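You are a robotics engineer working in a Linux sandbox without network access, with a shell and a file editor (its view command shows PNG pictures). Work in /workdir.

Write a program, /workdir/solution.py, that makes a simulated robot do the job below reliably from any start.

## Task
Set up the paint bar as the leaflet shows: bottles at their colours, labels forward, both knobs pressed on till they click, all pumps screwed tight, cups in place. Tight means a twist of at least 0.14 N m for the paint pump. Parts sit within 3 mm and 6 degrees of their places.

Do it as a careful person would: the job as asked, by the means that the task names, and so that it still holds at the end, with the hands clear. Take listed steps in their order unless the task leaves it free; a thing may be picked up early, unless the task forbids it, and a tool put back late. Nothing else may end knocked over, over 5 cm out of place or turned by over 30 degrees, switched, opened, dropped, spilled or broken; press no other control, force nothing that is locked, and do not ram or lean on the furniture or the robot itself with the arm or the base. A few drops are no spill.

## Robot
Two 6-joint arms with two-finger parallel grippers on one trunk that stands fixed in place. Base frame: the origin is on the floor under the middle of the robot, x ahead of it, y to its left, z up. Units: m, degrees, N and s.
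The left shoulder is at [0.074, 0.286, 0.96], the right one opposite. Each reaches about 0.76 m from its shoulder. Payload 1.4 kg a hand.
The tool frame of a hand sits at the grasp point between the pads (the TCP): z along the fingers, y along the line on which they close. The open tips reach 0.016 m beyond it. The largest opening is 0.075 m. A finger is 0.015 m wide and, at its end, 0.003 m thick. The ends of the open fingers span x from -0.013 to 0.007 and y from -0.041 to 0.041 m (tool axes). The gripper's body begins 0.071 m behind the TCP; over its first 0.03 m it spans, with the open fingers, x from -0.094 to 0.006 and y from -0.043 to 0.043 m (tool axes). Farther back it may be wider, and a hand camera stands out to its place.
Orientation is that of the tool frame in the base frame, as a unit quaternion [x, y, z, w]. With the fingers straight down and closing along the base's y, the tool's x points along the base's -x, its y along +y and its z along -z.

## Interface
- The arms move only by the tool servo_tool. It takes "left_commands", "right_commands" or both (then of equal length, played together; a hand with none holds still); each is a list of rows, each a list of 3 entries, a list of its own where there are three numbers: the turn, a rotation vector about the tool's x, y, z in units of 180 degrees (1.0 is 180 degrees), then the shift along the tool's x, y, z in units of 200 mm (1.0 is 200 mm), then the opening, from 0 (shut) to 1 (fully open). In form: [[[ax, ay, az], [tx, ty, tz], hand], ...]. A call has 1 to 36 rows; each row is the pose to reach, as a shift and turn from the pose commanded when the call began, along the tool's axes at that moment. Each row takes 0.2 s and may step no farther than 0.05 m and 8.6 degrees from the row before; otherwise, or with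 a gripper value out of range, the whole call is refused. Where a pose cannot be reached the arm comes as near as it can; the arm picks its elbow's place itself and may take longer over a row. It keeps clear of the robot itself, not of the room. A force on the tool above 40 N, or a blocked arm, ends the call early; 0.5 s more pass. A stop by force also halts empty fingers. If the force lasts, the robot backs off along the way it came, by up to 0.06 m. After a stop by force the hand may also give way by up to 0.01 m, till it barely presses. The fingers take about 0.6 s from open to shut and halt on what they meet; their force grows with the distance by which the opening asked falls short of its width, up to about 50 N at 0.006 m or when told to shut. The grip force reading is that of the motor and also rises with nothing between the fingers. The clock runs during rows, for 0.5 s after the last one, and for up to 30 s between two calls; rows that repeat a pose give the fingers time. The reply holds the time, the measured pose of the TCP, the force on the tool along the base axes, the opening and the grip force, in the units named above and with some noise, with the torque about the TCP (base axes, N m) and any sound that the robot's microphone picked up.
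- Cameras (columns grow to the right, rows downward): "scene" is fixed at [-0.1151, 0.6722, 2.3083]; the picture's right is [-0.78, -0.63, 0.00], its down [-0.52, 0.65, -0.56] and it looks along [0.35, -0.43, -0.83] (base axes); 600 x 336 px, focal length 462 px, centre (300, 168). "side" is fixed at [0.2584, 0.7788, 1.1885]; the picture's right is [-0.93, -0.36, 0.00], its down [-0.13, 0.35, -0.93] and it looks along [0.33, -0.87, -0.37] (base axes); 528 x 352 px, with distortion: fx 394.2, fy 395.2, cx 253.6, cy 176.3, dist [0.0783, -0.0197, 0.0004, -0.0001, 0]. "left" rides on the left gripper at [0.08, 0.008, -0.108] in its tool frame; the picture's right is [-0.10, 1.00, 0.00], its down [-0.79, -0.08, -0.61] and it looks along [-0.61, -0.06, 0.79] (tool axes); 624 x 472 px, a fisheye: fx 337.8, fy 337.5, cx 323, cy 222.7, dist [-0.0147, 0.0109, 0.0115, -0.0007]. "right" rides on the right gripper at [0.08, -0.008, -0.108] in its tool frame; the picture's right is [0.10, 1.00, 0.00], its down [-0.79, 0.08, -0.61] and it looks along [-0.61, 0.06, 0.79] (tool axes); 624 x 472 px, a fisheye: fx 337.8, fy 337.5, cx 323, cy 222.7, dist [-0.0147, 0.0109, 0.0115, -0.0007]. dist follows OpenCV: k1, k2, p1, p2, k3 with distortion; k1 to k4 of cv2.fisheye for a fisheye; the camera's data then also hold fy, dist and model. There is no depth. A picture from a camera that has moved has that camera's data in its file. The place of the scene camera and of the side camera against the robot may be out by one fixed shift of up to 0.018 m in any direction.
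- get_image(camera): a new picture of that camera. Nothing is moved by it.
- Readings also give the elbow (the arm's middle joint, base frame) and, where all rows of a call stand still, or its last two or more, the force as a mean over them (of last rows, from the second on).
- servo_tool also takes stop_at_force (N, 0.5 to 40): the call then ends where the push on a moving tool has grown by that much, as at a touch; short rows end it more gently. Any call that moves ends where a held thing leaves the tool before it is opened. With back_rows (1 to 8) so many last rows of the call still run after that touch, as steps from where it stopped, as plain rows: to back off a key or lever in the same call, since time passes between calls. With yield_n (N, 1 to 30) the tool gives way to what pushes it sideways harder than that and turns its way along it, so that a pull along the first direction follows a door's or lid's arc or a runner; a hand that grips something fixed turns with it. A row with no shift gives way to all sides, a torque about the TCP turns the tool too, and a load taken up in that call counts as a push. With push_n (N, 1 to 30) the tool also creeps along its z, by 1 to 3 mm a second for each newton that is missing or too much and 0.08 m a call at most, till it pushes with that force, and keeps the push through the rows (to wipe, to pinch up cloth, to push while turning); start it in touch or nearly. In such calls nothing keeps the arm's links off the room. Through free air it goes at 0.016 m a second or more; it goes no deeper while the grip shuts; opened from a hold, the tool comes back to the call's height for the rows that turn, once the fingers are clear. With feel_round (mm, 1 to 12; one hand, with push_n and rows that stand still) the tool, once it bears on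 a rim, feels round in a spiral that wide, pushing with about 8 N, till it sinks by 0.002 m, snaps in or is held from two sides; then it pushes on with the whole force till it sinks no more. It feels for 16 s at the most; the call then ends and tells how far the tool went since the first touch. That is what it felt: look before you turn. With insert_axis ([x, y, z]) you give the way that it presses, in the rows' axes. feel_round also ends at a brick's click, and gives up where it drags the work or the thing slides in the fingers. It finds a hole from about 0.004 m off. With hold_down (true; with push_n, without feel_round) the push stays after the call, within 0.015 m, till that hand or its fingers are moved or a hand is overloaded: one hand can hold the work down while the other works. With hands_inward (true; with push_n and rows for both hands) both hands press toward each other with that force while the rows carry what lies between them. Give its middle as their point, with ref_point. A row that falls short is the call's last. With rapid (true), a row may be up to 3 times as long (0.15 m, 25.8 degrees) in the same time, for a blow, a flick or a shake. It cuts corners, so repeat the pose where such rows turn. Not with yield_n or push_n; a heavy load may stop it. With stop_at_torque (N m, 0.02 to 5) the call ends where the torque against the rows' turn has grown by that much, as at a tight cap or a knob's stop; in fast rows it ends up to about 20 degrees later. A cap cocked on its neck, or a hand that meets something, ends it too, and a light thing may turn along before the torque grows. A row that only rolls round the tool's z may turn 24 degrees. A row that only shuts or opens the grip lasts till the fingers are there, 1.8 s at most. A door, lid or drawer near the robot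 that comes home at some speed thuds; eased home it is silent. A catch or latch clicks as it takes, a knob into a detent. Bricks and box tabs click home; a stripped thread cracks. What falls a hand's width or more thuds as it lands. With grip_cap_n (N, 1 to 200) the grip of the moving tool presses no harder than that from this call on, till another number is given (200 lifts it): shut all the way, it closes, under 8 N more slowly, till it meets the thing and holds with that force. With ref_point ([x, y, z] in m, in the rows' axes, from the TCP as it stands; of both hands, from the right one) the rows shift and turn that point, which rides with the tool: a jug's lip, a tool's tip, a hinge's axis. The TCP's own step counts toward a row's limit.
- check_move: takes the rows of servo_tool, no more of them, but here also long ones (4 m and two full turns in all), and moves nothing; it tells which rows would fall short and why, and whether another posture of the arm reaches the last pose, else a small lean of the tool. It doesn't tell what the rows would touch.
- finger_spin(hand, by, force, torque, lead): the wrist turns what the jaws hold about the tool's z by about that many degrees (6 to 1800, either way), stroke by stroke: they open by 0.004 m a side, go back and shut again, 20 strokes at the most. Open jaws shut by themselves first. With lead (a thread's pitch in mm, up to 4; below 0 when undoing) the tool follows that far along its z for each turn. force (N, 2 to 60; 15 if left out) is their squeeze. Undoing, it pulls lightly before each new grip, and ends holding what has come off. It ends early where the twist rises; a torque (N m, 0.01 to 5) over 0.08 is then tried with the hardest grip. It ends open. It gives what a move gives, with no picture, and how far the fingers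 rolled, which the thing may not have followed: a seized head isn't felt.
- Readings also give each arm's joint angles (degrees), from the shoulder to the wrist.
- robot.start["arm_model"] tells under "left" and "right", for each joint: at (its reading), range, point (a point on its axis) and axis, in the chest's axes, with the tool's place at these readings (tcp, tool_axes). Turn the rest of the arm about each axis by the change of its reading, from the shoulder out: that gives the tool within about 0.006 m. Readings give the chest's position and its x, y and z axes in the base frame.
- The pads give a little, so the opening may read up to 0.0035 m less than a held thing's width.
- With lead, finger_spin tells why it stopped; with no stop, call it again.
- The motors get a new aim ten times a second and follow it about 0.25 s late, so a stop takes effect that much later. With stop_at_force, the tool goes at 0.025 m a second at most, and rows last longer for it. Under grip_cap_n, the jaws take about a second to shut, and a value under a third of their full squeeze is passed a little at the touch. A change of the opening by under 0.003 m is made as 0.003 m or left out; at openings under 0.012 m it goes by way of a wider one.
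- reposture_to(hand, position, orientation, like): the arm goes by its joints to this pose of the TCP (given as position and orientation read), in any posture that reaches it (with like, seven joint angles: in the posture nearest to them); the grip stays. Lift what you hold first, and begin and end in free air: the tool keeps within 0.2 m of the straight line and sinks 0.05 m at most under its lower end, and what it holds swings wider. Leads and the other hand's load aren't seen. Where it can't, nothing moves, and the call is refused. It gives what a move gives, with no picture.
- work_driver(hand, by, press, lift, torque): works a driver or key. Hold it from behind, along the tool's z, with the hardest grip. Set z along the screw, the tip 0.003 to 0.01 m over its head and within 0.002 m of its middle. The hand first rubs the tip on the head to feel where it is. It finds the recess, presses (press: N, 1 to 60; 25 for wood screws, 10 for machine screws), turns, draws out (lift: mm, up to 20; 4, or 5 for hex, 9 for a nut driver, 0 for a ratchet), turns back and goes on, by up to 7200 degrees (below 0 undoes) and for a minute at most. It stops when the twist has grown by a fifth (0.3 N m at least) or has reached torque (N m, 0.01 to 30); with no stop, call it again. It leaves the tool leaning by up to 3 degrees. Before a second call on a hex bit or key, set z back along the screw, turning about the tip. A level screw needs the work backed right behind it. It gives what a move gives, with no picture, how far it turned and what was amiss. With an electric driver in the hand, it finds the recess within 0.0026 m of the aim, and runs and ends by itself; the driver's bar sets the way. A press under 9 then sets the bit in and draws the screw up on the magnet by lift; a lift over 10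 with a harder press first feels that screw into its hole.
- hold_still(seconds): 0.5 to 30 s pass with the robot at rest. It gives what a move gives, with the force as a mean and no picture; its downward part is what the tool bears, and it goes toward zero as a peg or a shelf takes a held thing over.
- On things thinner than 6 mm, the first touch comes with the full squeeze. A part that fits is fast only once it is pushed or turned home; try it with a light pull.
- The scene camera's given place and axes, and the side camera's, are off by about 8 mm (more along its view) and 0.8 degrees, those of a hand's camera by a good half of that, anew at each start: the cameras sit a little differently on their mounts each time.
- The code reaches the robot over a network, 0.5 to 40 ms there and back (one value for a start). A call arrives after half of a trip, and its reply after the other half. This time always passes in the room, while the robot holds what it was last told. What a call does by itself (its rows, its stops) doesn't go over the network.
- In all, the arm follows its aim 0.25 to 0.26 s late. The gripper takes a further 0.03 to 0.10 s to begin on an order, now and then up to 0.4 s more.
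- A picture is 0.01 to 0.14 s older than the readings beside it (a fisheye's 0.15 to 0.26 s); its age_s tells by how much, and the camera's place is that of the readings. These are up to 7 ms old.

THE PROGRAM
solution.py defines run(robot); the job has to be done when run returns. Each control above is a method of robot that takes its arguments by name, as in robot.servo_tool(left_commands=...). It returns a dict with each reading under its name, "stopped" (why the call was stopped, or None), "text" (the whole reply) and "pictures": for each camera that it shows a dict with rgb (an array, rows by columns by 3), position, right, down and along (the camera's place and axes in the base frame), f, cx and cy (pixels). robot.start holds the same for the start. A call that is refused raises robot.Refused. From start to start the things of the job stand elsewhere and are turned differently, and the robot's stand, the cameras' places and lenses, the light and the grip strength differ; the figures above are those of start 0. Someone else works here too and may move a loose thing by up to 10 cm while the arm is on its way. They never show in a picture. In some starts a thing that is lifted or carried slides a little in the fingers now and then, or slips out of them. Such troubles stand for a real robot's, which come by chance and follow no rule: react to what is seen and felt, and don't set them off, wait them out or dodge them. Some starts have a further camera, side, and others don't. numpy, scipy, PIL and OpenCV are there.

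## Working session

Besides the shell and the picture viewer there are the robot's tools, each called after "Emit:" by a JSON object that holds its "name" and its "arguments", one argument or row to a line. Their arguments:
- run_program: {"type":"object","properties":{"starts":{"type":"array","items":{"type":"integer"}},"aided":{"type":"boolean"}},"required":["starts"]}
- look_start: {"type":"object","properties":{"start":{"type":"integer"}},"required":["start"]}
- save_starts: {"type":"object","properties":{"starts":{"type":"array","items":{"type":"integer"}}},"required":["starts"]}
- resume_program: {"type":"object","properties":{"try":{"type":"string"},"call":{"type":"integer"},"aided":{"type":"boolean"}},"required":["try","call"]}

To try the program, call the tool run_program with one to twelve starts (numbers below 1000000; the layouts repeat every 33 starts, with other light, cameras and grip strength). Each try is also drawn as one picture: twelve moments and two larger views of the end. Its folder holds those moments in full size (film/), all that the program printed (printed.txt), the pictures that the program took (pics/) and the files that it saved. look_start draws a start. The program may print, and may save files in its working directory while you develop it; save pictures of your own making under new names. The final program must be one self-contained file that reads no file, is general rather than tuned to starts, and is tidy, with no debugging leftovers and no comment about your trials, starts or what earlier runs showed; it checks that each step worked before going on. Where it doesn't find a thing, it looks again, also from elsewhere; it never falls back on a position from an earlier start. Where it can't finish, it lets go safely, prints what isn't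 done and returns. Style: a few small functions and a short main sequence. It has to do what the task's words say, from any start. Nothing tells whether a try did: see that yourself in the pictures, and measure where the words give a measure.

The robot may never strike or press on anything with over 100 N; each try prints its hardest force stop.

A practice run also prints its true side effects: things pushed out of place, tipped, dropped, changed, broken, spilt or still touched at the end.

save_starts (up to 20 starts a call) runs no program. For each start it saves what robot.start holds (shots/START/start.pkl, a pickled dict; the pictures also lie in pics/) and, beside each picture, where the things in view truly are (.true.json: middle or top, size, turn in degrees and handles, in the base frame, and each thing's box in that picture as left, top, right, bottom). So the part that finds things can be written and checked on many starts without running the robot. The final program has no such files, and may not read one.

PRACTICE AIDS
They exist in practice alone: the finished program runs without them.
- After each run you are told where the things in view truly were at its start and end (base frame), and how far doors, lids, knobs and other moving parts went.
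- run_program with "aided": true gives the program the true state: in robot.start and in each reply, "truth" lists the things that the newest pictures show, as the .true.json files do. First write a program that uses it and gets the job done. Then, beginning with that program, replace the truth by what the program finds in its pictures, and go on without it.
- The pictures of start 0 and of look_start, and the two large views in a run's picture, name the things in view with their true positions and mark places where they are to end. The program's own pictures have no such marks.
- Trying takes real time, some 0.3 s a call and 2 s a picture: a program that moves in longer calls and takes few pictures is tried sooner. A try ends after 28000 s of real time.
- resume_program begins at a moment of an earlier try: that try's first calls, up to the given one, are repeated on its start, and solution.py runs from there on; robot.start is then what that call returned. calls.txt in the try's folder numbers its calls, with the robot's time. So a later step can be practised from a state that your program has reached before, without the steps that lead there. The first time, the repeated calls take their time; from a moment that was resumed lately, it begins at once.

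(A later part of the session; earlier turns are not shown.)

View /workdir/w/a.png

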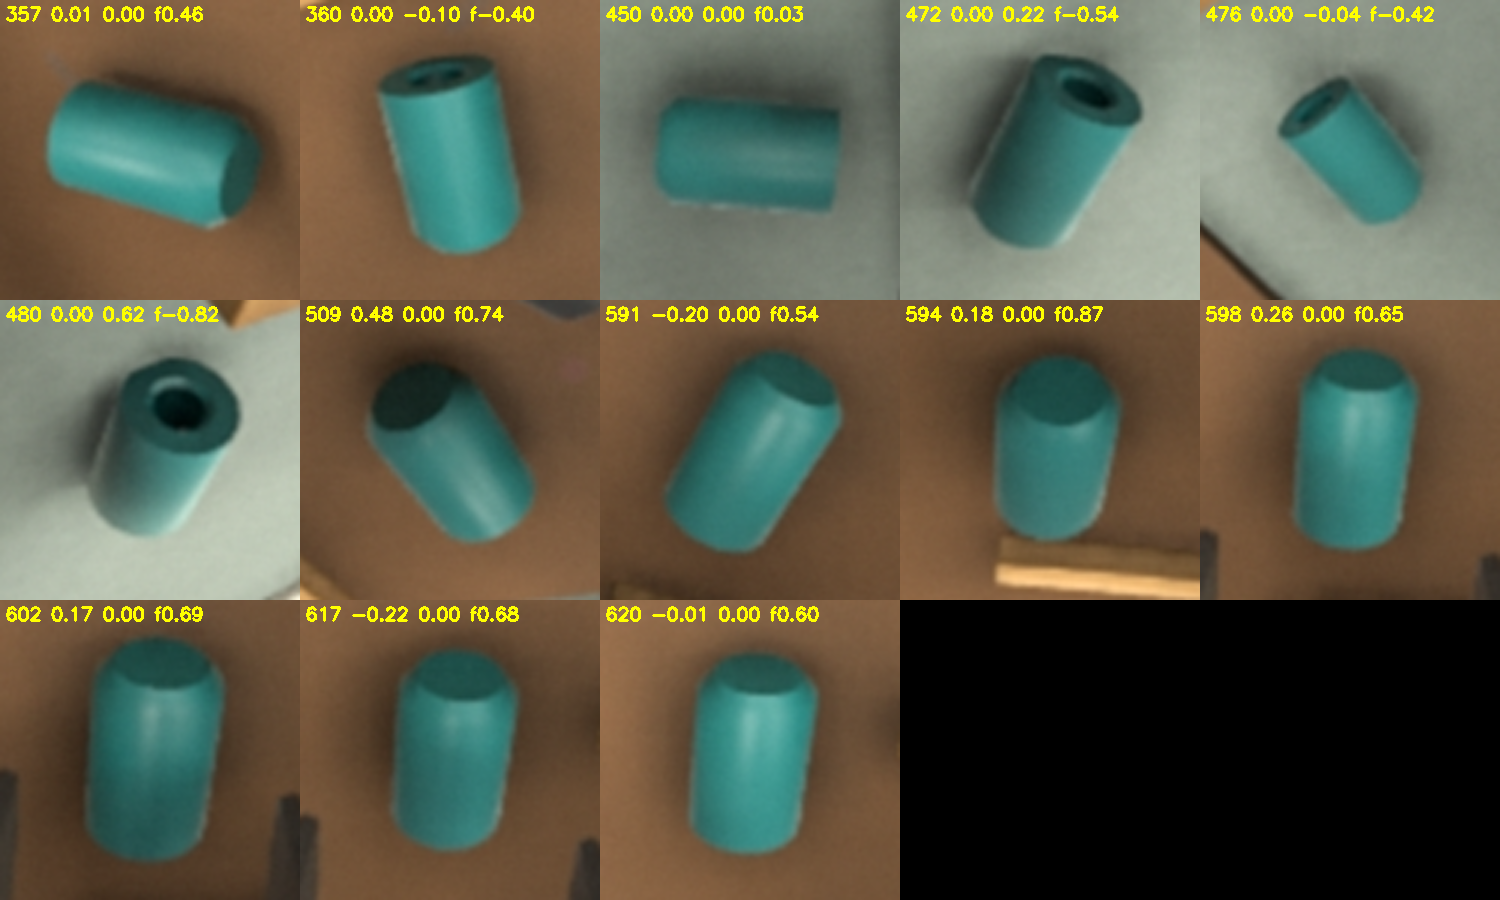

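```bash
cd /workdir; ls; wc -l src/*; cat src/00_head.py src/10_geometry.py src/15_paints.py src/20_shapes.py src/22_body.py src/25_kinds.py
```

```text
pics
runs
shots
solution.py
src
start0
w
   12 src/00_head.py
  155 src/10_geometry.py
   39 src/15_paints.py
  163 src/20_shapes.py
   82 src/22_body.py
   31 src/25_kinds.py
  135 src/30_views.py
  111 src/40_belief.py
   88 src/50_finding.py
  155 src/55_arm.py
  239 src/60_world.py
   50 src/65_grips.py
   16 src/68_seats.py
  212 src/70_planning.py
   81 src/75_looking.py
  334 src/80_handling.py
   79 src/90_main.py
 1982 total
"""Sets up the paint bar in the leaflet's order: bottles, neck plate, knobs, pumps, cup rail, cups."""
from collections import namedtuple
from functools import cached_property

import cv2
import numpy as np
from scipy.sparse.csgraph import dijkstra
from scipy.spatial.distance import cdist
from scipy.spatial.transform import Rotation

cv2.setNumThreads(1)

# ---------------------------------------------------------------- poses

UP = np.array([0.0, 0.0, 1.0])
rad, deg, norm = np.radians, np.degrees, np.linalg.norm


def unit(v):
    return v / np.maximum(norm(v, axis=-1, keepdims=True), 1e-12)


def wrap(angle, period=2 * np.pi):
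    return (angle + period / 2) % period - period / 2


def rot(axis, angle):
    """Rotation matrices about the x (0), y (1) or z (2) axis."""
    angle = np.asarray(angle, float)
    i, j = (axis + 1) % 3, (axis + 2) % 3
    R = np.zeros(angle.shape + (3, 3))
    R[..., axis, axis] = 1
    R[..., i, i] = R[..., j, j] = np.cos(angle)
    R[..., j, i] = np.sin(angle)
    R[..., i, j] = -np.sin(angle)
    return R


def pose(R=np.eye(3), p=(0, 0, 0)):
    R, p = np.asarray(R, float), np.asarray(p, float)
    T = np.zeros(np.broadcast_shapes(R.shape[:-2], p.shape[:-1]) + (4, 4))
    T[..., :3, :3], T[..., :3, 3], T[..., 3, 3] = R, p, 1
    return T


def at(x=0.0, y=0.0, z=0.0, yaw=0.0):
    return pose(rot(2, yaw), np.stack(np.broadcast_arrays(x, y, z), -1))


def inv(T):
    R = np.swapaxes(T[..., :3, :3], -1, -2)
    return pose(R, -(R @ T[..., :3, 3:])[..., 0])


def apply(T, points):
    """Points (n, 3) under one pose or many: (..., n, 3)."""
    points = np.asarray(points, float)
    shift = T[..., :3, 3] if points.ndim == 1 else T[..., None, :3, 3]
    return points @ np.swapaxes(T[..., :3, :3], -1, -2) + shift


def shifted(T, by):
    return pose(T[..., :3, :3], T[..., :3, 3] + by)


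def rotvec(R):
    return Rotation.from_matrix(R[..., :3, :3]).as_rotvec()


def nudged(T, step):
    """T turned about its own origin by step[:3] and shifted by step[3:], both in outer axes."""
    return pose(Rotation.from_rotvec(step[..., :3]).as_matrix() @ T[..., :3, :3], T[..., :3, 3] + step[..., 3:])


def gap(A, B):
    """The step that nudges A into B."""
    return np.concatenate([rotvec(B[..., :3, :3] @ np.swapaxes(A[..., :3, :3], -1, -2)), (B - A)[..., :3, 3]], -1)


def between(A, B, shares):
    return nudged(A, np.outer(shares, gap(A, B)))


def heading(T):
    return np.arctan2(T[..., 1, 0], T[..., 0, 0])


def lean(T):
    return np.arccos(np.clip(T[..., 2, 2], -1, 1))


def grid(*axes):
    return [a.ravel() for a in np.meshgrid(*axes, indexing="ij")]


# ---------------------------------------------------------------- the arms' kinematics

SIDES = {"left": 1, "right": -1}
UPPER_ARM, FOREARM, ELBOW_BEND, WRIST = 0.264, 0.2522, rad(13.76), 0.0738
TCP_FROM_WRIST = np.array([0.044, 0.0, 0.1664])
JOINT_MIN = rad([-125, -60, 24, -88, -88, -118])
JOINT_MAX = rad([125, 118, 160, 88, 88, 118])


def shoulder(side):
    return np.array([0.06, 0.3 * SIDES[side], 0.96])


def chain(side, q):
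    """The six joints' axes, a point on each, and the tool's pose."""
    q1, q2, q3, q4, q5, q6 = np.moveaxis(np.asarray(q, float), -1, 0)
    turret = rot(2, q1)
    wrist = turret @ rot(1, q2 + q3 + q4)
    tool = wrist @ rot(0, q5) @ rot(2, q6)
    p2 = shoulder(side) + 0.02 * turret[..., 0]
    p3 = p2 + UPPER_ARM * (turret @ rot(1, q2))[..., 2]
    p4 = p3 + FOREARM * (turret @ rot(1, q2 + q3 - ELBOW_BEND))[..., 2]
    p5 = p4 + WRIST * wrist[..., 2]
    across = turret[..., 1]
    axes = np.stack([turret[..., 2], across, across, across, wrist[..., 0], tool[..., 2]], -2)
    points = np.stack([shoulder(side) + 0 * p2, p2, p3, p4, p5, p5], -2)
    return axes, points, pose(tool, p5 + tool @ TCP_FROM_WRIST)


def forward(side, q):
    return chain(side, q)[2]


def inverse(side, T):
    """Joint angles, elbow up; out of reach shows as an elbow below its range."""
    centre = T[..., :3, 3] - T[..., :3, :3] @ TCP_FROM_WRIST - shoulder(side)
    q1 = np.arctan2(centre[..., 1], centre[..., 0])
    M = rot(2, -q1) @ T[..., :3, :3]
    pitch = (np.arctan2(M[..., 0, 2], M[..., 2, 2]) + 0.3) % (2 * np.pi) - 0.3
    out = norm(centre[..., :2], axis=-1) - 0.02 - WRIST * np.sin(pitch)
    high = centre[..., 2] - WRIST * np.cos(pitch)
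    cosine = (out ** 2 + high ** 2 - UPPER_ARM ** 2 - FOREARM ** 2) / (2 * UPPER_ARM * FOREARM)
    bend = np.where(cosine < 1, np.arccos(np.clip(cosine, -1, 1)), -np.sqrt(2 * abs(cosine - 1)))
    q2 = np.arctan2(out, high) - np.arctan2(FOREARM * np.sin(bend), UPPER_ARM + FOREARM * np.cos(bend))
    q3 = bend + ELBOW_BEND
    q5 = -np.arcsin(np.clip(M[..., 1, 2], -1, 1))
    return np.stack([q1, q2, q3, pitch - q2 - q3, q5, np.arctan2(M[..., 1, 0], M[..., 1, 1])], -1)


def joint_room(q):
    return np.minimum(q - JOINT_MIN, JOINT_MAX - q).min(-1)


def jacobian(side, q, point):
    """How a frame at this point of the hand is nudged by each joint: (6, 6)."""
    axes, points, _ = chain(side, q)
    return np.concatenate([axes, np.cross(axes, point - points)], 1).T


def weight_torques(side, q):
    """About what each joint has to hold of the arm's own weight."""
    axes, points, tool = chain(side, q)
    centres = np.r_[(points[1:5] + points[2:]) / 2, [apply(tool, (-0.04, 0, -0.1))]]
    moments = np.cross(centres[:, None] - points, -9.8 * UP) * np.array([1.4, 1.0, 0.45, 0.35, 0.75])[:, None, None]
    return np.tril((moments * axes).sum(-1), 1).sum(0)


def tool_pose(p, azimuth, tilt=0.0, roll=0.0):
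    """Fingers down, then tilted to point towards the azimuth, then rolled."""
    return pose(rot(2, azimuth) @ rot(1, np.pi - np.asarray(tilt)) @ rot(2, roll), p)


# ---------------------------------------------------------------- colours

# Mean and spread of each paint against the table top: red over green, blue over green, brightness (as logs).
PAINTS = {
    "table": ((0.0, 0.0, -0.1), (0.03, 0.03, 0.22)),
    "tray": ((0.31, -0.22, -0.55), (0.045, 0.05, 0.22)),
    "wood": ((0.31, -0.33, -0.3), (0.05, 0.07, 0.32)),
    "slate": ((0.06, 0.055, -0.55), (0.035, 0.035, 0.33)),
    "cup": ((0.11, -0.02, -0.25), (0.05, 0.04, 0.25)),
    "teal": ((-0.55, 0.0, -0.6), (0.2, 0.07, 0.3)),
    "black": ((0.07, 0.03, -1.1), (0.05, 0.05, 0.35)),
    "white": ((0.1, 0.0, 0.17), (0.035, 0.035, 0.27)),
    "yellow": ((0.25, -1.4, -0.4), (0.08, 0.3, 0.35)),
    "red": ((1.05, -0.1, -0.75), (0.22, 0.1, 0.3)),
    "blue": ((-0.3, 0.66, -0.65), (0.15, 0.15, 0.3)),
    "steel": ((0.18, -0.11, -0.42), (0.09, 0.12, 0.3)),
}
PAINT = {name: k for k, name in enumerate(PAINTS)}
PAINT_MEAN, PAINT_SPREAD = np.array(list(PAINTS.values()), np.float32).swapaxes(0, 1)


def tint(rgb, table):
    c = np.log((rgb / table + 0.1) / 1.1)
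    return np.stack([c[..., 0] - c[..., 1], c[..., 2] - c[..., 1], c.mean(-1)], -1)


def strangeness(tints, paint):
    return (((tints - PAINT_MEAN[paint]) / PAINT_SPREAD[paint]) ** 2).sum(-1)


def table_colour(rgb):
    """The table top's colour, told from the rest by its hue against the grey of the hand."""
    pixels = rgb.reshape(-1, 3)[::7] + 1.0
    logs = np.log(pixels / (rgb[395:465, 260:360].mean((0, 1)) + 1))
    hues = logs[:, ::2] - logs[:, 1:2]
    match = (abs(hues - (-0.11, -0.03)) < (0.06, 0.08)).all(1) & (pixels[:, 1] > 70)
    return np.median(pixels[match] if match.any() else pixels, 0)


# ---------------------------------------------------------------- shapes of the things

class Prism:
    """An upright prism over a rounded rectangle, sized in millimetres. With no height it is a
    mark on a face: a patch of paint or, with no paint, the rim of a hollow."""

    def __init__(self, paint, length, width, z0, z1, x=0.0, y=0.0, corner=0.0, flare=0.0, crisp=False):
        self.paint, self.crisp = paint, crisp
        self.middle, self.half = np.array([x, y]) / 1e3, np.array([length, width]) / 2e3
        self.z0, self.z1, self.corner, self.flare = z0 / 1e3, z1 / 1e3, corner / 1e3, flare / 2e3
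        self.round = self.corner >= self.half.min()
        self.rim, self.normals = self.outline()

    def support(self, normals):
        return self.middle + np.sign(normals) * (self.half - self.corner) + self.corner * normals

    def outline(self):
        if self.round:
            angles = np.linspace(0, 2 * np.pi, int(12 + 900 * self.corner), endpoint=False)
            normals = np.stack([np.cos(angles), np.sin(angles)], 1)
            return self.middle + self.corner * normals, normals
        points, normals = [], []
        for normal in np.array([[1.0, 0], [0, 1], [-1, 0], [0, -1]]):
            along = normal[::-1] * (self.half - self.corner)
            count = int(1 + 25 * np.sqrt(2 * norm(along)))
            points += [self.middle + normal * self.half + s * along for s in (np.arange(count) + 0.5) * 2 / count - 1]
            normals += [normal] * count
        return np.array(points), np.array(normals)

    def ring(self, z, grow=0.0):
        spread = grow + self.flare * (z - self.z0) / max(self.z1 - self.z0, 1e-9)
        return np.c_[self.rim + spread * self.normals, np.full(len(self.rim), z)]

    def limbs(self, eye):
        """The two upright outlines as seen from the eye: points, tangents, outward normals."""
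        slope = self.flare / (self.z1 - self.z0)
        shares = (np.arange(count := int(2 + 130 * (self.z1 - self.z0))) + 0.5) / count
        for turn in (1, -1):
            foot = self.middle
            for _ in range(3):
                sight = eye[:2] - foot
                tilt = np.clip(slope * (eye[2] - self.z0) / max(norm(sight), 1e-6), -1, 1)
                normal = rot(2, turn * np.arccos(tilt))[:2, :2] @ unit(sight)
                foot = self.support(normal)
            up = np.r_[self.flare * normal, self.z1 - self.z0]
            if abs(tilt) < 0.9:
                yield np.r_[foot, self.z0] + np.outer(shares, up), unit(up), np.r_[normal, 0]

    def edges(self, eye):
        """What the eye sees of it: (points, tangents, outward directions, paint inside or None)."""
        out = np.c_[self.normals, 0 * self.normals[:, 0]]
        along = np.cross(UP, out)
        if self.z0 == self.z1:
            if eye[2] > self.z1:
                yield self.ring(self.z1), along, out if self.paint else -out, self.paint
            return
        for z, way in ((self.z1, UP), (self.z0, -UP)):
            points = self.ring(z)
            wall = ((eye - points) * (out - UP * self.flare / (self.z1 - self.z0))).sum(1) > 0
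            if (eye - points[0]) @ way <= 0:
                yield points[wall], along[wall], way, self.paint
                continue
            yield points[~wall], along[~wall], out[~wall], self.paint
            if self.crisp and z == self.z1:
                wall &= (unit(eye - points) * out).sum(1) * (self.z1 - self.z0) > 0.007 * norm(eye - points, axis=1)
                yield points[wall], along[wall], out[wall], None
        for limb in self.limbs(eye):
            yield *limb, self.paint

    def distance(self, points):
        flare = self.flare * np.clip((points[..., 2] - self.z0) / (self.z1 - self.z0), 0, 1)
        d = abs(points[..., :2] - self.middle) - (self.half - self.corner)
        side = norm(np.maximum(d, 0), axis=-1) + np.minimum(d.max(-1), 0) - self.corner - flare
        end = np.maximum(self.z0 - points[..., 2], points[..., 2] - self.z1)
        return np.hypot(np.maximum(side, 0), np.maximum(end, 0)) + np.minimum(np.maximum(side, end), 0)

    def hides(self, eye, points):
        """Which of the points lie behind it, seen from the eye."""
        ray = points - eye + 1e-9
        half = self.half - 0.0005 - (0 if self.round else 0.3 * self.corner)
        low, high = np.r_[self.middle - half, self.z0 + 0.0005], np.r_[self.middle + half, self.z1 - 0.0005]
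        a, b = (low - eye) / ray, (high - eye) / ray
        enter, leave = np.minimum(a, b).max(1), np.maximum(a, b).min(1)
        if self.round:
            square = (ray[:, :2] ** 2).sum(1)
            nearest = ray[:, :2] @ (self.middle - eye[:2]) / square
            miss = norm(eye[:2] + nearest[:, None] * ray[:, :2] - self.middle, axis=1)
            chord = np.sqrt(np.maximum(half[0] ** 2 - miss ** 2, 0) / square)
            enter, leave = np.maximum(enter, nearest - chord), np.minimum(leave, nearest + chord)
        return np.maximum(enter, 0) < np.minimum(leave, 1)


def rod(paint, width, z0, z1, x=0.0, y=0.0, flare=0.0):
    return Prism(paint, width, width, z0, z1, x, y, width / 2, flare)


class Shape:
    """Solids and marks make the outline that is sought in pictures; bulges only take up room."""

    def __init__(self, solids, marks=(), bulges=()):
        self.solids, self.marks, self.bulk = solids, marks, (*solids, *bulges)
        self.skin = corners = np.concatenate([s.ring(z)[::2] for s in self.bulk for z in np.linspace(s.z0, s.z1, int(2 + 25 * (s.z1 - s.z0)))])
        self.centre = (corners.min(0) + corners.max(0)) / 2
        self.half = (corners.max(0) - corners.min(0)) / 2

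    def edges(self, eye):
        parts = [e for prism in (*self.solids, *self.marks) for e in prism.edges(eye)]
        points, tangents, outwards = (np.concatenate([np.broadcast_to(e[k], e[0].shape) for e in parts]) for k in range(3))
        paints = np.concatenate([np.full(len(e[0]), PAINT.get(e[3], -1)) for e in parts])
        return points, tangents, outwards, paints

    def distance(self, points):
        return np.min([s.distance(points) for s in self.bulk], 0)

    def hides(self, eye, points):
        return np.any([s.hides(eye, points) for s in self.solids], 0)


class Fingers:
    """The outline of the two fingers as the hand's own camera sees it."""

    LINES = (((5.2, 3.5, 14), (5.2, 6.35, -2), (0, 1, 0), 8), ((5.2, 6.7, -8), (5.3, 19.05, -38), (0, 1, 0), 8),
             ((-4.8, 0, 13), (-11.8, 0, 6), (0, -1, 0), 8), ((-19.7, 0.3, -2), (-40.5, 1.7, -25), (0, -1, 0), 8),
             ((5.2, 0.7, 15.7), (5.2, 2, 15.7), (0.5, 0, 1), 2))

    def __init__(self, width):
        self.width, self.centre, self.half = width, np.zeros(3), np.zeros(3)

    def edges(self, eye):
        rows = [np.array([(a + share * np.subtract(b, a)) / 1e3 + (0, self.width / 2, 0), unit(np.subtract(b, a)), out]) * (1, way, 1)
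                for a, b, out, count in self.LINES for share in np.linspace(0.12, 0.88, count) for way in (1, -1)]
        return *np.swapaxes(rows, 0, 1), np.full(len(rows), PAINT["black"])

    def hides(self, eye, points):
        return np.zeros(len(points), bool)


COLOURS = ("white", "yellow", "red", "blue")
STATIONS = (-99, -33, 33, 99)
POSTS = (-143, 143)
BACK_ROW, FRONT_ROW = 31, -27.5

BASE = Shape(
    [Prism("wood", 312, 134, 2, 24, crisp=True)]
    + [rod("steel", width, z0, z1, x, BACK_ROW) for x in POSTS for width, z0, z1 in ((11.6, 24, 117.5), (7.7, 117.5, 151))],
    [Prism(None, 49.4, 49.4, 24, 24, x, BACK_ROW) for x in STATIONS]
    + [Prism(None, 262, 48.6, 24, 24, 0, FRONT_ROW)]
    + [Prism(colour, 40, 10.4, 24, 24, x, -59) for colour, x in zip(COLOURS, STATIONS)])
BOTTLES = {colour: Shape([Prism(colour, 47.2, 47.2, 0, 106, corner=3), rod(colour, 22, 106, 136)], [rod(None, 18, 136, 136)])
           for colour in COLOURS}
PLATE = Shape([Prism("wood", 306, 42, 0, 8, crisp=True)],
              [rod(None, 28, 8, 8, x) for x in STATIONS] + [rod(None, 8.4, 8, 8, x) for x in POSTS])
RAIL = Shape([Prism("slate", 260, 46, 0, 16, crisp=True)], [rod(None, 34, 16, 16, x) for x in STATIONS])
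CUP = Shape([rod("cup", 30, 0, 31.5, flare=8.6)])
KNOB = Shape([rod("teal", 18.4, -14.5, 14.5)])
PUMP = Shape([rod("white", 6, -107.5, -40), rod("white", 12, -33, -9), rod("black", 33, -9, 9),
              rod("black", 9, 9, 24.5), rod("black", 21, 24.5, 35.3)], bulges=[Prism("black", 20, 9, 26, 35, 17.5)])
RACK = Shape([Prism("wood", 292, 40, 97.5, 105, crisp=True)] + [Prism("wood", 8, 40, 0, 97.5, x) for x in (-142, 142)],
             [rod(None, 15.4, 105, 105, x) for x in (-109, -36.3, 36.3, 109)])
TRAY = Shape([Prism("tray", 330, 250, 0, 6, crisp=True), Prism("wood", 8, 250, 6, 16, 163)])
LEAFLET = Shape([Prism("white", 300, 424, -2, 0, 150, crisp=True)])


# ---------------------------------------------------------------- the robot's own bulk, as balls

def string_of_balls(a, b, radius, count):
    return np.c_[np.linspace(a, b, count), np.full(count, radius)] / 1e3


FINGER_BALLS = np.concatenate([
    string_of_balls((6 - radius, radius, z), (back + radius, radius, z), radius, count)
    for z, back, radius, count in ((14, -5, 2, 2), (8, -12, 2.5, 3), (1, -19, 3, 4), (-8, -28, 4, 4),
                                   (-19, -39, 6.5, 4), (-33, -54, 9.5, 4), (-52, -94, 13, 4))])
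HAND_BALLS = np.concatenate(
    [string_of_balls((-12, y, -76), (-76, y, -76), 21, 3) for y in (-28, 0, 28)]
    + [string_of_balls((-44, 0, -112), (-44, 0, -166), 33, 3), string_of_balls((10, 0, -108), (60, 0, -122), 18, 3),
       string_of_balls((84, -8, -118), (84, 8, -118), 20, 2)])
OUTERMOST = [1, 24, 26, 49, -1, -2]


def hand_balls(width):
    """Centres in the tool frame, and radii."""
    finger = FINGER_BALLS + np.multiply.outer(width, (0, 0.5, 0, 0))[..., None, :]
    body = np.broadcast_to(HAND_BALLS, finger.shape[:-2] + HAND_BALLS.shape)
    return np.concatenate([finger, finger * (1, -1, 1, 1), body], -2)


def arm_balls(side, q, width):
    """Centres of the balls of the hand and the arm at these joint angles, and their radii."""
    axes, points, tool = chain(side, q)
    hand = hand_balls(width)
    elbow, wrist, centre = points[..., 2, :], points[..., 3, :], points[..., 4, :]
    links = [(centre - share * axes[..., 4, :], 0.034) for share in (0.035, 0.065)] + [((wrist + centre) / 2, 0.04)]
    links += [(wrist + share * (elbow - wrist), 0.045) for share in np.linspace(0, 1, 6)]
    links += [(elbow + share * (points[..., 1, :] - elbow), 0.05) for share in (0.14, 0.28)]
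    centres = np.concatenate([apply(tool, hand[..., :3]), np.stack([link[0] for link in links], -2)], -2)
    return centres, np.r_[hand_balls(0)[:, 3], [link[1] for link in links]]


class Balls:
    """An arm as something that is in the way or hides things."""

    def __init__(self, centres, radii):
        self.centres, self.radii = centres, radii
        low, high = (centres - radii[:, None]).min(0), (centres + radii[:, None]).max(0)
        self.centre, self.half = (low + high) / 2, (high - low) / 2

    def distance(self, points):
        return (cdist(points, self.centres) - self.radii).min(-1)

    def hides(self, eye, points):
        rays, centres = points - eye, self.centres - eye
        along = np.clip(rays @ centres.T / (rays ** 2).sum(1)[:, None], 0, 1)
        return (norm(along[..., None] * rays[:, None] - centres, axis=-1) < self.radii + 0.001).any(1)


TRUNK = Shape([Prism(None, 400, 960, 500, 905, -45)] + [rod(None, 150, 905, 1030, 60, 300 * way) for way in SIDES.values()])
TABLE_TOP = Shape([Prism(None, 1000, 2400, -60, 0, 500)])
ROOMY = 0.04


def clearance(solids, centres, radii=0.0):
    """How far each ball is from the solids, up to what counts as roomy."""
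    flat, reach = centres.reshape(-1, 3), np.broadcast_to(radii, centres.shape[:-1]).ravel()
    free = np.full(len(flat), ROOMY)
    for shape, T in solids:
        near = np.flatnonzero(abs(flat[:, 2] - apply(T, shape.centre)[2]) < abs(T[2, :3]) @ shape.half + reach + ROOMY)
        local = apply(inv(T), flat[near])
        close = (abs(local - shape.centre) - shape.half).max(1) < reach[near] + free[near]
        if close.any():
            near = near[close]
            free[near] = np.minimum(free[near], shape.distance(local[close]) - reach[near])
    return free.reshape(centres.shape[:-1])


def unhidden(eye, points, solids):
    """Which of the points the eye sees past the solids."""
    seen = np.ones(len(points), bool)
    for shape, T in solids:
        rays, centre = points[seen] - eye, apply(T, shape.centre) - eye
        if (norm(np.cross(unit(rays), centre), axis=1) < norm(shape.half)).any():
            seen[seen] = ~shape.hides(apply(inv(T), eye), apply(inv(T), points[seen]))
    return seen


def turns(count, span=360):
    return at(yaw=rad(span) * np.arange(count) / count)


def lying(z, lean=90):
    return pose(rot(1, rad(lean)), (0, 0, z))


# A kind of thing: how many there are, groups of poses in which it may rest (but for x and y), a point that
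# shows a telling paint, how many places to try, the edge support that proves it, how far it may lean
# (degrees), how far to the left of the base it is laid out, and its weight (N).
Kind = namedtuple("Kind", "shape number rests key seeds proof lean sides weight", defaults=[0.0])
TABLE, TRAY_TOP = 0.74, 0.746
STANDING = at(z=0.743)
LEFT, RIGHT, MIDDLE = (0.0, 0.62), (-0.62, -0.08), (-0.25, 0.25)
KINDS = {
    "base": Kind(BASE, 1, [turns(72) @ at(z=TABLE)], ((33, -59, 24), "red"), 250, 0.4, 0.05, MIDDLE, 6.0),
    "left tray": Kind(TRAY, 1, [turns(1) @ at(z=TABLE)], ((0, 0, 6), "tray"), 2000, 0.2, 0.05, (0.15, 0.5)),
    "right tray": Kind(TRAY, 1, [turns(1) @ at(z=TABLE)], ((0, 0, 6), "tray"), 2000, 0.2, 0.05, (-0.5, -0.15)),
    "rack": Kind(RACK, 1, [turns(36, 180) @ at(z=TRAY_TOP)], ((0, 0, 105), "wood"), 1200, 0.33, 0.2, RIGHT),
    **{colour: Kind(BOTTLES[colour], 1, [turns(6, 90) @ STANDING], ((0, 0, 80), colour), 1500 if colour == "white" else 200, 0.3, 0.5, LEFT, 2.7)
       for colour in COLOURS[::-1]},
    "plate": Kind(PLATE, 1, [turns(36, 180) @ at(z=0.753)], ((0, 0, 8), "wood"), 1500, 0.35, 1, RIGHT, 0.5),
    "rail": Kind(RAIL, 1, [turns(36, 180) @ STANDING], ((0, 0, 16), "slate"), 900, 0.35, 1.5, (-0.15, 0.6), 1.0),
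    "leaflet": Kind(LEAFLET, 1, [turns(1) @ lying(TABLE, -65)], ((10, 0, 0), "white"), 2000, 0.2, 4, MIDDLE),
    "cup": Kind(CUP, 4, [turns(1) @ STANDING], ((0, 0, 20), "cup"), 3000, 0.4, 3, LEFT),
    "knob": Kind(KNOB, 2, [turns(9, 180) @ lying(0.754), turns(1) @ at(z=0.76)], ((0, 0, 0), "teal"), 150, 0.5, 2, RIGHT),
    "pump": Kind(PUMP, 4, [turns(36) @ lying(0.76), turns(1) @ at(z=0.86), turns(6) @ lying(0.856, 15)], ((0, 0, 0), "black"), 500, 0.33, 5, RIGHT, 0.25),
}
```

```bash
cd /workdir; cat src/30_views.py src/40_belief.py
```

```text
# ---------------------------------------------------------------- pictures

def hand_parts(width):
    """The corners of the hand's convex parts in the tool frame: three for each finger, then the body."""
    slices = ((0.016, -0.002, 0.003), (-0.010, -0.026, 0.007), (-0.035, -0.050, 0.017), (-0.058, -0.094, 0.024))
    rings = [[(x, y, z) for x in (back, 0.007) for y in (width / 2, width / 2 + thick)] for z, back, thick in slices]
    parts = [np.array(a + b) * [1, way, 1] for way in (1, -1) for a, b in zip(rings, rings[1:])]
    return parts + [np.stack(grid((-0.094, 0.006), (-0.048, 0, 0.048), (-0.057, -0.09, -0.13)), 1)]


class View:
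    """A picture of a hand camera, with the camera's pose and a mask of what its own hand leaves free."""

    def __init__(self, picture, width, mount):
        self.rgb, self.dist = np.ascontiguousarray(picture["rgb"]), picture["dist"]
        self.focal, self.middle = np.array([picture["f"], picture["fy"]]), np.array([picture["cx"], picture["cy"]])
        self.camera, self.table = np.eye(4), np.full(3, 140.0)
        self.free = np.zeros(self.rgb.shape[:2], np.uint8)
        self.free[3:-3, 3:-3] = 1
        for part in hand_parts(width) if mount is not None else ():
            corners = apply(inv(mount), part)
            outline = cv2.convexHull(self.project((corners + corners[:, None]).reshape(-1, 3)).astype(np.int32))
            cv2.fillConvexPoly(self.free, outline, 0)
            cv2.polylines(self.free, [outline], True, 0, 7)

    def project(self, points):
        radius = np.hypot(points[..., 0], points[..., 1]) + 1e-9
        angle = np.minimum(np.arctan2(radius, points[..., 2]), 1.4)
        stretch = angle * np.polyval([*self.dist[::-1], 1], angle * angle) / radius
        return self.middle + self.focal * points[..., :2] * stretch[..., None]

    def pixels(self, points):
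        return self.project(apply(inv(self.camera), points))

    def index(self, pixels):
        height, width = self.free.shape
        return np.clip(pixels[..., 1] + 0.5, 0, height - 1).astype(int), np.clip(pixels[..., 0] + 0.5, 0, width - 1).astype(int)

    def shows(self, pixels):
        return self.free[self.index(pixels)] > 0

    def sees(self, points, others):
        """Which of the points the picture shows, with these shapes at these poses in the way."""
        seen = self.shows(self.pixels(points))
        seen[seen] = unhidden(self.camera[:3, 3], points[seen], others)
        return seen

    def colours(self, pixels):
        flat = pixels.reshape(len(pixels), -1, 2).astype(np.float32)
        found = cv2.remap(self.rgb, flat, None, cv2.INTER_LINEAR, borderMode=cv2.BORDER_REPLICATE)
        return found.reshape(pixels.shape[:-1] + (3,)).astype(np.float32)

    @cached_property
    def chances(self):
        """For each paint, how likely each pixel shows it (0 to 255, at half size)."""
        tints = tint(cv2.resize(self.rgb, None, fx=0.5, fy=0.5, interpolation=cv2.INTER_AREA) / np.float32(self.table), np.float32(1))
        likely = np.stack([(1 + strangeness(tints, k) / 8) ** -5.5 / PAINT_SPREAD[k].prod() for k in PAINT.values()], -1)
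        return (255 * likely / (likely.sum(-1, keepdims=True) + 3)).astype(np.uint8)

    def votes(self, points, paints):
        """How well the picture agrees that the points have these paints, and whether it shows them at all."""
        rows, columns = self.index(self.pixels(points))
        shown = self.free[rows, columns]
        return self.chances[rows // 2, columns // 2, paints] * shown / 255, shown

    def edges_near(self, pixels, normals, paints, reach):
        """The best edges across each normal: their offsets in pixels, and their merits from 0 to 1."""
        steps = np.arange(-reach - 3, reach + 4)
        line = pixels[:, None] + steps[:, None] * normals[:, None]
        sideways = np.array([-2.0, -1, 0, 1, 2])[:, None, None] * (normals[:, ::-1] * [1, -1])[:, None, None]
        colours = self.colours(line[:, None] + sideways).mean(1)
        change = norm(colours[:, 2:] - colours[:, :-2], axis=-1)
        before, here, after = change[:, 1:-3], change[:, 2:-2], change[:, 3:-1]
        inner, outer = tint(colours[:, 1:-5], self.table), tint(colours[:, 5:-1], self.table)
        contrast = np.minimum(norm((inner - outer) * [2, 2, 1], axis=-1), 2.5 * here / (colours[:, 3:-3].mean(-1) + 25))
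        merits = contrast ** 2 / (contrast ** 2 + 0.15 ** 2) * (here >= before) * (here > after) * self.shows(line[:, 3:-3])
        inside = np.minimum(strangeness(inner, paints[:, None]), strangeness(tint(colours[:, :-6], self.table), paints[:, None]))
        alike = np.exp(-norm((inner - outer)[..., :2], axis=-1) / 0.08)
        merits *= np.where(paints[:, None] < 0, 0.7, (1 - 0.5 * alike) / (1 + (inside / 14) ** 2))
        offsets = steps[3:-3] + np.clip((before - after) / (2 * (before + after - 2 * here) - 1e-6), -0.5, 0.5)
        best = np.argsort(-merits, 1)[:, :2 + reach // 4]
        return np.take_along_axis(offsets, best, 1), np.take_along_axis(merits, best, 1)

    def outline(self, shape, T, others=()):
        """The shape's visible edge points: pixels, normals, paints, and the shift along the normals for a nudge."""
        points, tangents, outwards, paints = shape.edges(apply(inv(T), self.camera[:3, 3]))
        seen = self.sees(apply(T, points), [(shape, T), *others])
        placed = apply(T, points[seen])
        pixels = self.pixels(placed)
        slopes = (self.pixels(placed[:, None] + 1e-5 * np.eye(3)) - pixels[:, None]) / 1e-5
        along, out = (np.einsum("ni,nij->nj", v[seen] @ T[:3, :3].T, slopes) for v in (tangents, outwards))
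        normals = unit(along)[:, ::-1] * [1, -1]
        normals *= np.where((normals * out).sum(1) < 0, -1, 1)[:, None]
        shifts = np.einsum("nij,nj->ni", slopes, normals)
        return pixels, normals, paints[seen], np.c_[np.cross(placed - T[:3, 3], shifts), shifts]


Fit = namedtuple("Fit", "pose information pull support count")
BLUR = 0.3


def best_step(offsets, merits, slopes, start, blur):
    """From many first guesses, the step that lays the outline on most edges."""
    tries, size = 40 if blur > 1 else 1, len(start)
    steps = start + np.random.default_rng(0).normal(size=(tries, size)) * np.linspace(0, 1.5, tries)[:, None]
    pairs = (slopes[:, :, None] * slopes[:, None]).reshape(len(slopes), -1)
    for width in np.geomspace(blur, 0.7, 9):
        near = merits * np.exp(-0.5 * ((offsets - ((steps - start) @ slopes.T)[..., None]) / width) ** 2)
        total = near.sum(-1) + 1e-9
        weights = np.minimum(total, 1) / (2 * width ** 2)
        aims = (near * offsets).sum(-1) / total + slopes @ start
        steps = np.linalg.solve((weights @ pairs).reshape(-1, size, size) + np.eye(size), ((weights * aims) @ slopes)[..., None])[..., 0]
    best = np.argmax(near.max(-1).sum(1) - 0.5 * (steps ** 2).sum(1))
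    return steps[best], near[best].max(-1), aims[best]


def fit(view, shape, guess, doubt, others=()):
    """Lays the shape's outline on the picture's edges, near a guess of the given covariance.
    The step is in units of that doubt; its last entry lets blur swell or shrink the outline."""
    values, vectors = np.linalg.eigh(doubt)
    root, step, reach = vectors * np.sqrt(np.maximum(values, 0)), np.zeros(7), 60
    while True:
        pixels, normals, paints, slopes = view.outline(shape, nudged(guess, root @ step[:6]), others)
        if len(pixels) < 8:
            return Fit(guess, np.zeros((6, 6)), np.zeros(6), 0.0, 0)
        reach = int(np.clip(3 * np.percentile(norm(slopes @ root, axis=1), 80), 3, max(reach // 2, 3)))
        offsets, merits = view.edges_near(pixels, normals, paints, reach)
        swell = np.full(len(pixels), BLUR)
        step, hits, aims = best_step(offsets - BLUR * step[6], merits, np.c_[slopes @ root, swell], step, max(reach / 4, 1))
        if reach == 3:
            weights = hits / (0.15 + 0.012 * len(hits))
            weighted = slopes.T * weights - np.outer(slopes.T @ weights, weights) / (weights.sum() + BLUR ** -2)
            return Fit(nudged(guess, root @ step[:6]), weighted @ slopes, weighted @ aims, hits.mean(), len(hits))


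# ---------------------------------------------------------------- what the robot believes

def spread(turn, shift):
    """The covariance of a nudge from its spreads in degrees and millimetres."""
    return np.diag(np.r_[rad(turn) * np.ones(3), np.array(shift) * np.ones(3) / 1e3]) ** 2


class Belief:
    """A Kalman filter over the errors of the joints, the cameras' mounts and the things' poses."""

    def __init__(self):
        self.cov, self.frames = np.zeros((0, 0)), []

    def enrol(self, frame, cov):
        frame.block = slice(len(self.cov), len(self.cov) + len(cov))
        self.cov = np.pad(self.cov, (0, len(cov)))
        self.frames.append(frame)
        self.loosen(frame, cov)

    def loosen(self, frame, cov, keep=1.0):
        """Adds doubt about a frame, and keeps the given share of its old error."""
        self.cov[frame.block] *= np.reshape(keep, (-1, 1))
        self.cov[:, frame.block] *= keep
        self.cov[frame.block, frame.block] += cov

    def doubt(self, slope):
        return slope @ self.cov @ slope.T

    def absorb(self, slope, doubt, found):
        gain = self.cov @ slope.T @ np.linalg.inv(np.eye(6) + found.information @ doubt)
        steps = gain @ found.pull
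        self.cov -= gain @ found.information @ slope @ self.cov
        self.cov = (self.cov + self.cov.T) / 2
        for frame in self.frames:
            frame.correct(steps[frame.block])


class Frame:
    """Something that rides on its parent, or stands in the room, at a pose that is not known exactly."""

    def __init__(self, belief, parent, local, cov):
        self.belief, self.parent, self.local = belief, parent, local
        belief.enrol(self, cov)

    @property
    def pose(self):
        return self.parent.pose @ self.local if self.parent else self.local

    def correct(self, step):
        self.local = nudged(self.local, step)

    def slope(self, point):
        """How the errors nudge a frame that rides on this one at the point."""
        slope = self.parent.slope(point) if self.parent else np.zeros((6, len(self.belief.cov)))
        R = self.parent.pose[:3, :3] if self.parent else np.eye(3)
        slope[:, self.block] += np.block([[R, 0 * R], [np.cross(R.T, point - self.pose[:3, 3]).T, R]])
        return slope

    def put(self, parent, T, cov):
        """Starts afresh at a pose in the room, with a doubt in the room's axes."""
        self.parent, self.local = parent, inv(parent.pose) @ T if parent else T
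        R = np.kron(np.eye(2), parent.pose[:3, :3] if parent else np.eye(3))
        self.belief.loosen(self, R.T @ cov @ R, keep=0.0)


class Joints:
    """Where an arm truly is: its stand and its joints' zeros are off, it sags, it has slack, and its turret has play."""

    ZERO, SAG = rad([0.3, 0.5, 0.5, 2.8, 1.8, 2.8]), rad([0, 0.06, 0.15, 0.4, 0.4, 0.1])
    SLACK, PLAY = rad(0.12), rad(0.14)

    def __init__(self, belief, side, q):
        self.belief, self.side, self.q, self.lag, self.errors = belief, side, q, 0.0, np.zeros(18)
        self.stand = Frame(belief, None, at(*shoulder(side)), spread(0.5, (6, 4, 3)))
        belief.enrol(self, np.diag(np.r_[self.ZERO, self.SAG, np.full(6, self.SLACK)]) ** 2)
        self.correct(0)

    def basis(self, q):
        return np.c_[np.eye(6), np.diag(weight_torques(self.side, q)), np.eye(6)]

    def correct(self, step):
        self.errors += step
        self.mix, self.foot = self.basis(self.q), self.stand.pose @ at(*-shoulder(self.side))
        self.bias = self.mix @ self.errors - self.lag * np.eye(6)[0]
        self.pose = self.place(self.q)

    def place(self, q):
        """The tool's true pose at these readings."""
        return self.foot @ forward(self.side, q + self.bias)

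    def solve(self, T):
        """The readings at which the tool truly has this pose."""
        return inverse(self.side, inv(self.foot) @ T) - self.bias

    def slope(self, point):
        slope = self.stand.slope(point)
        slope[:, self.block] = jacobian(self.side, self.q + self.bias, apply(inv(self.foot), point)) @ self.mix
        return slope

    def lag_at(self, q):
        return np.clip(self.lag + q[0] - self.q[0], -self.PLAY, self.PLAY)

    def stand_at(self, q, lag=None):
        """Takes a new reading; the farther the arm has moved, the less is left of its old slack."""
        keep = np.exp(-norm(q - self.q) / 1.5 - min(norm(q - self.q), 0.02))
        shares = np.r_[np.ones(12), np.full(6, keep)]
        self.belief.loosen(self, np.diag((1 - shares ** 2) * self.SLACK ** 2), shares)
        self.q, self.lag = q, self.lag_at(q) if lag is None else lag
        self.correct((shares - 1) * self.errors)
```

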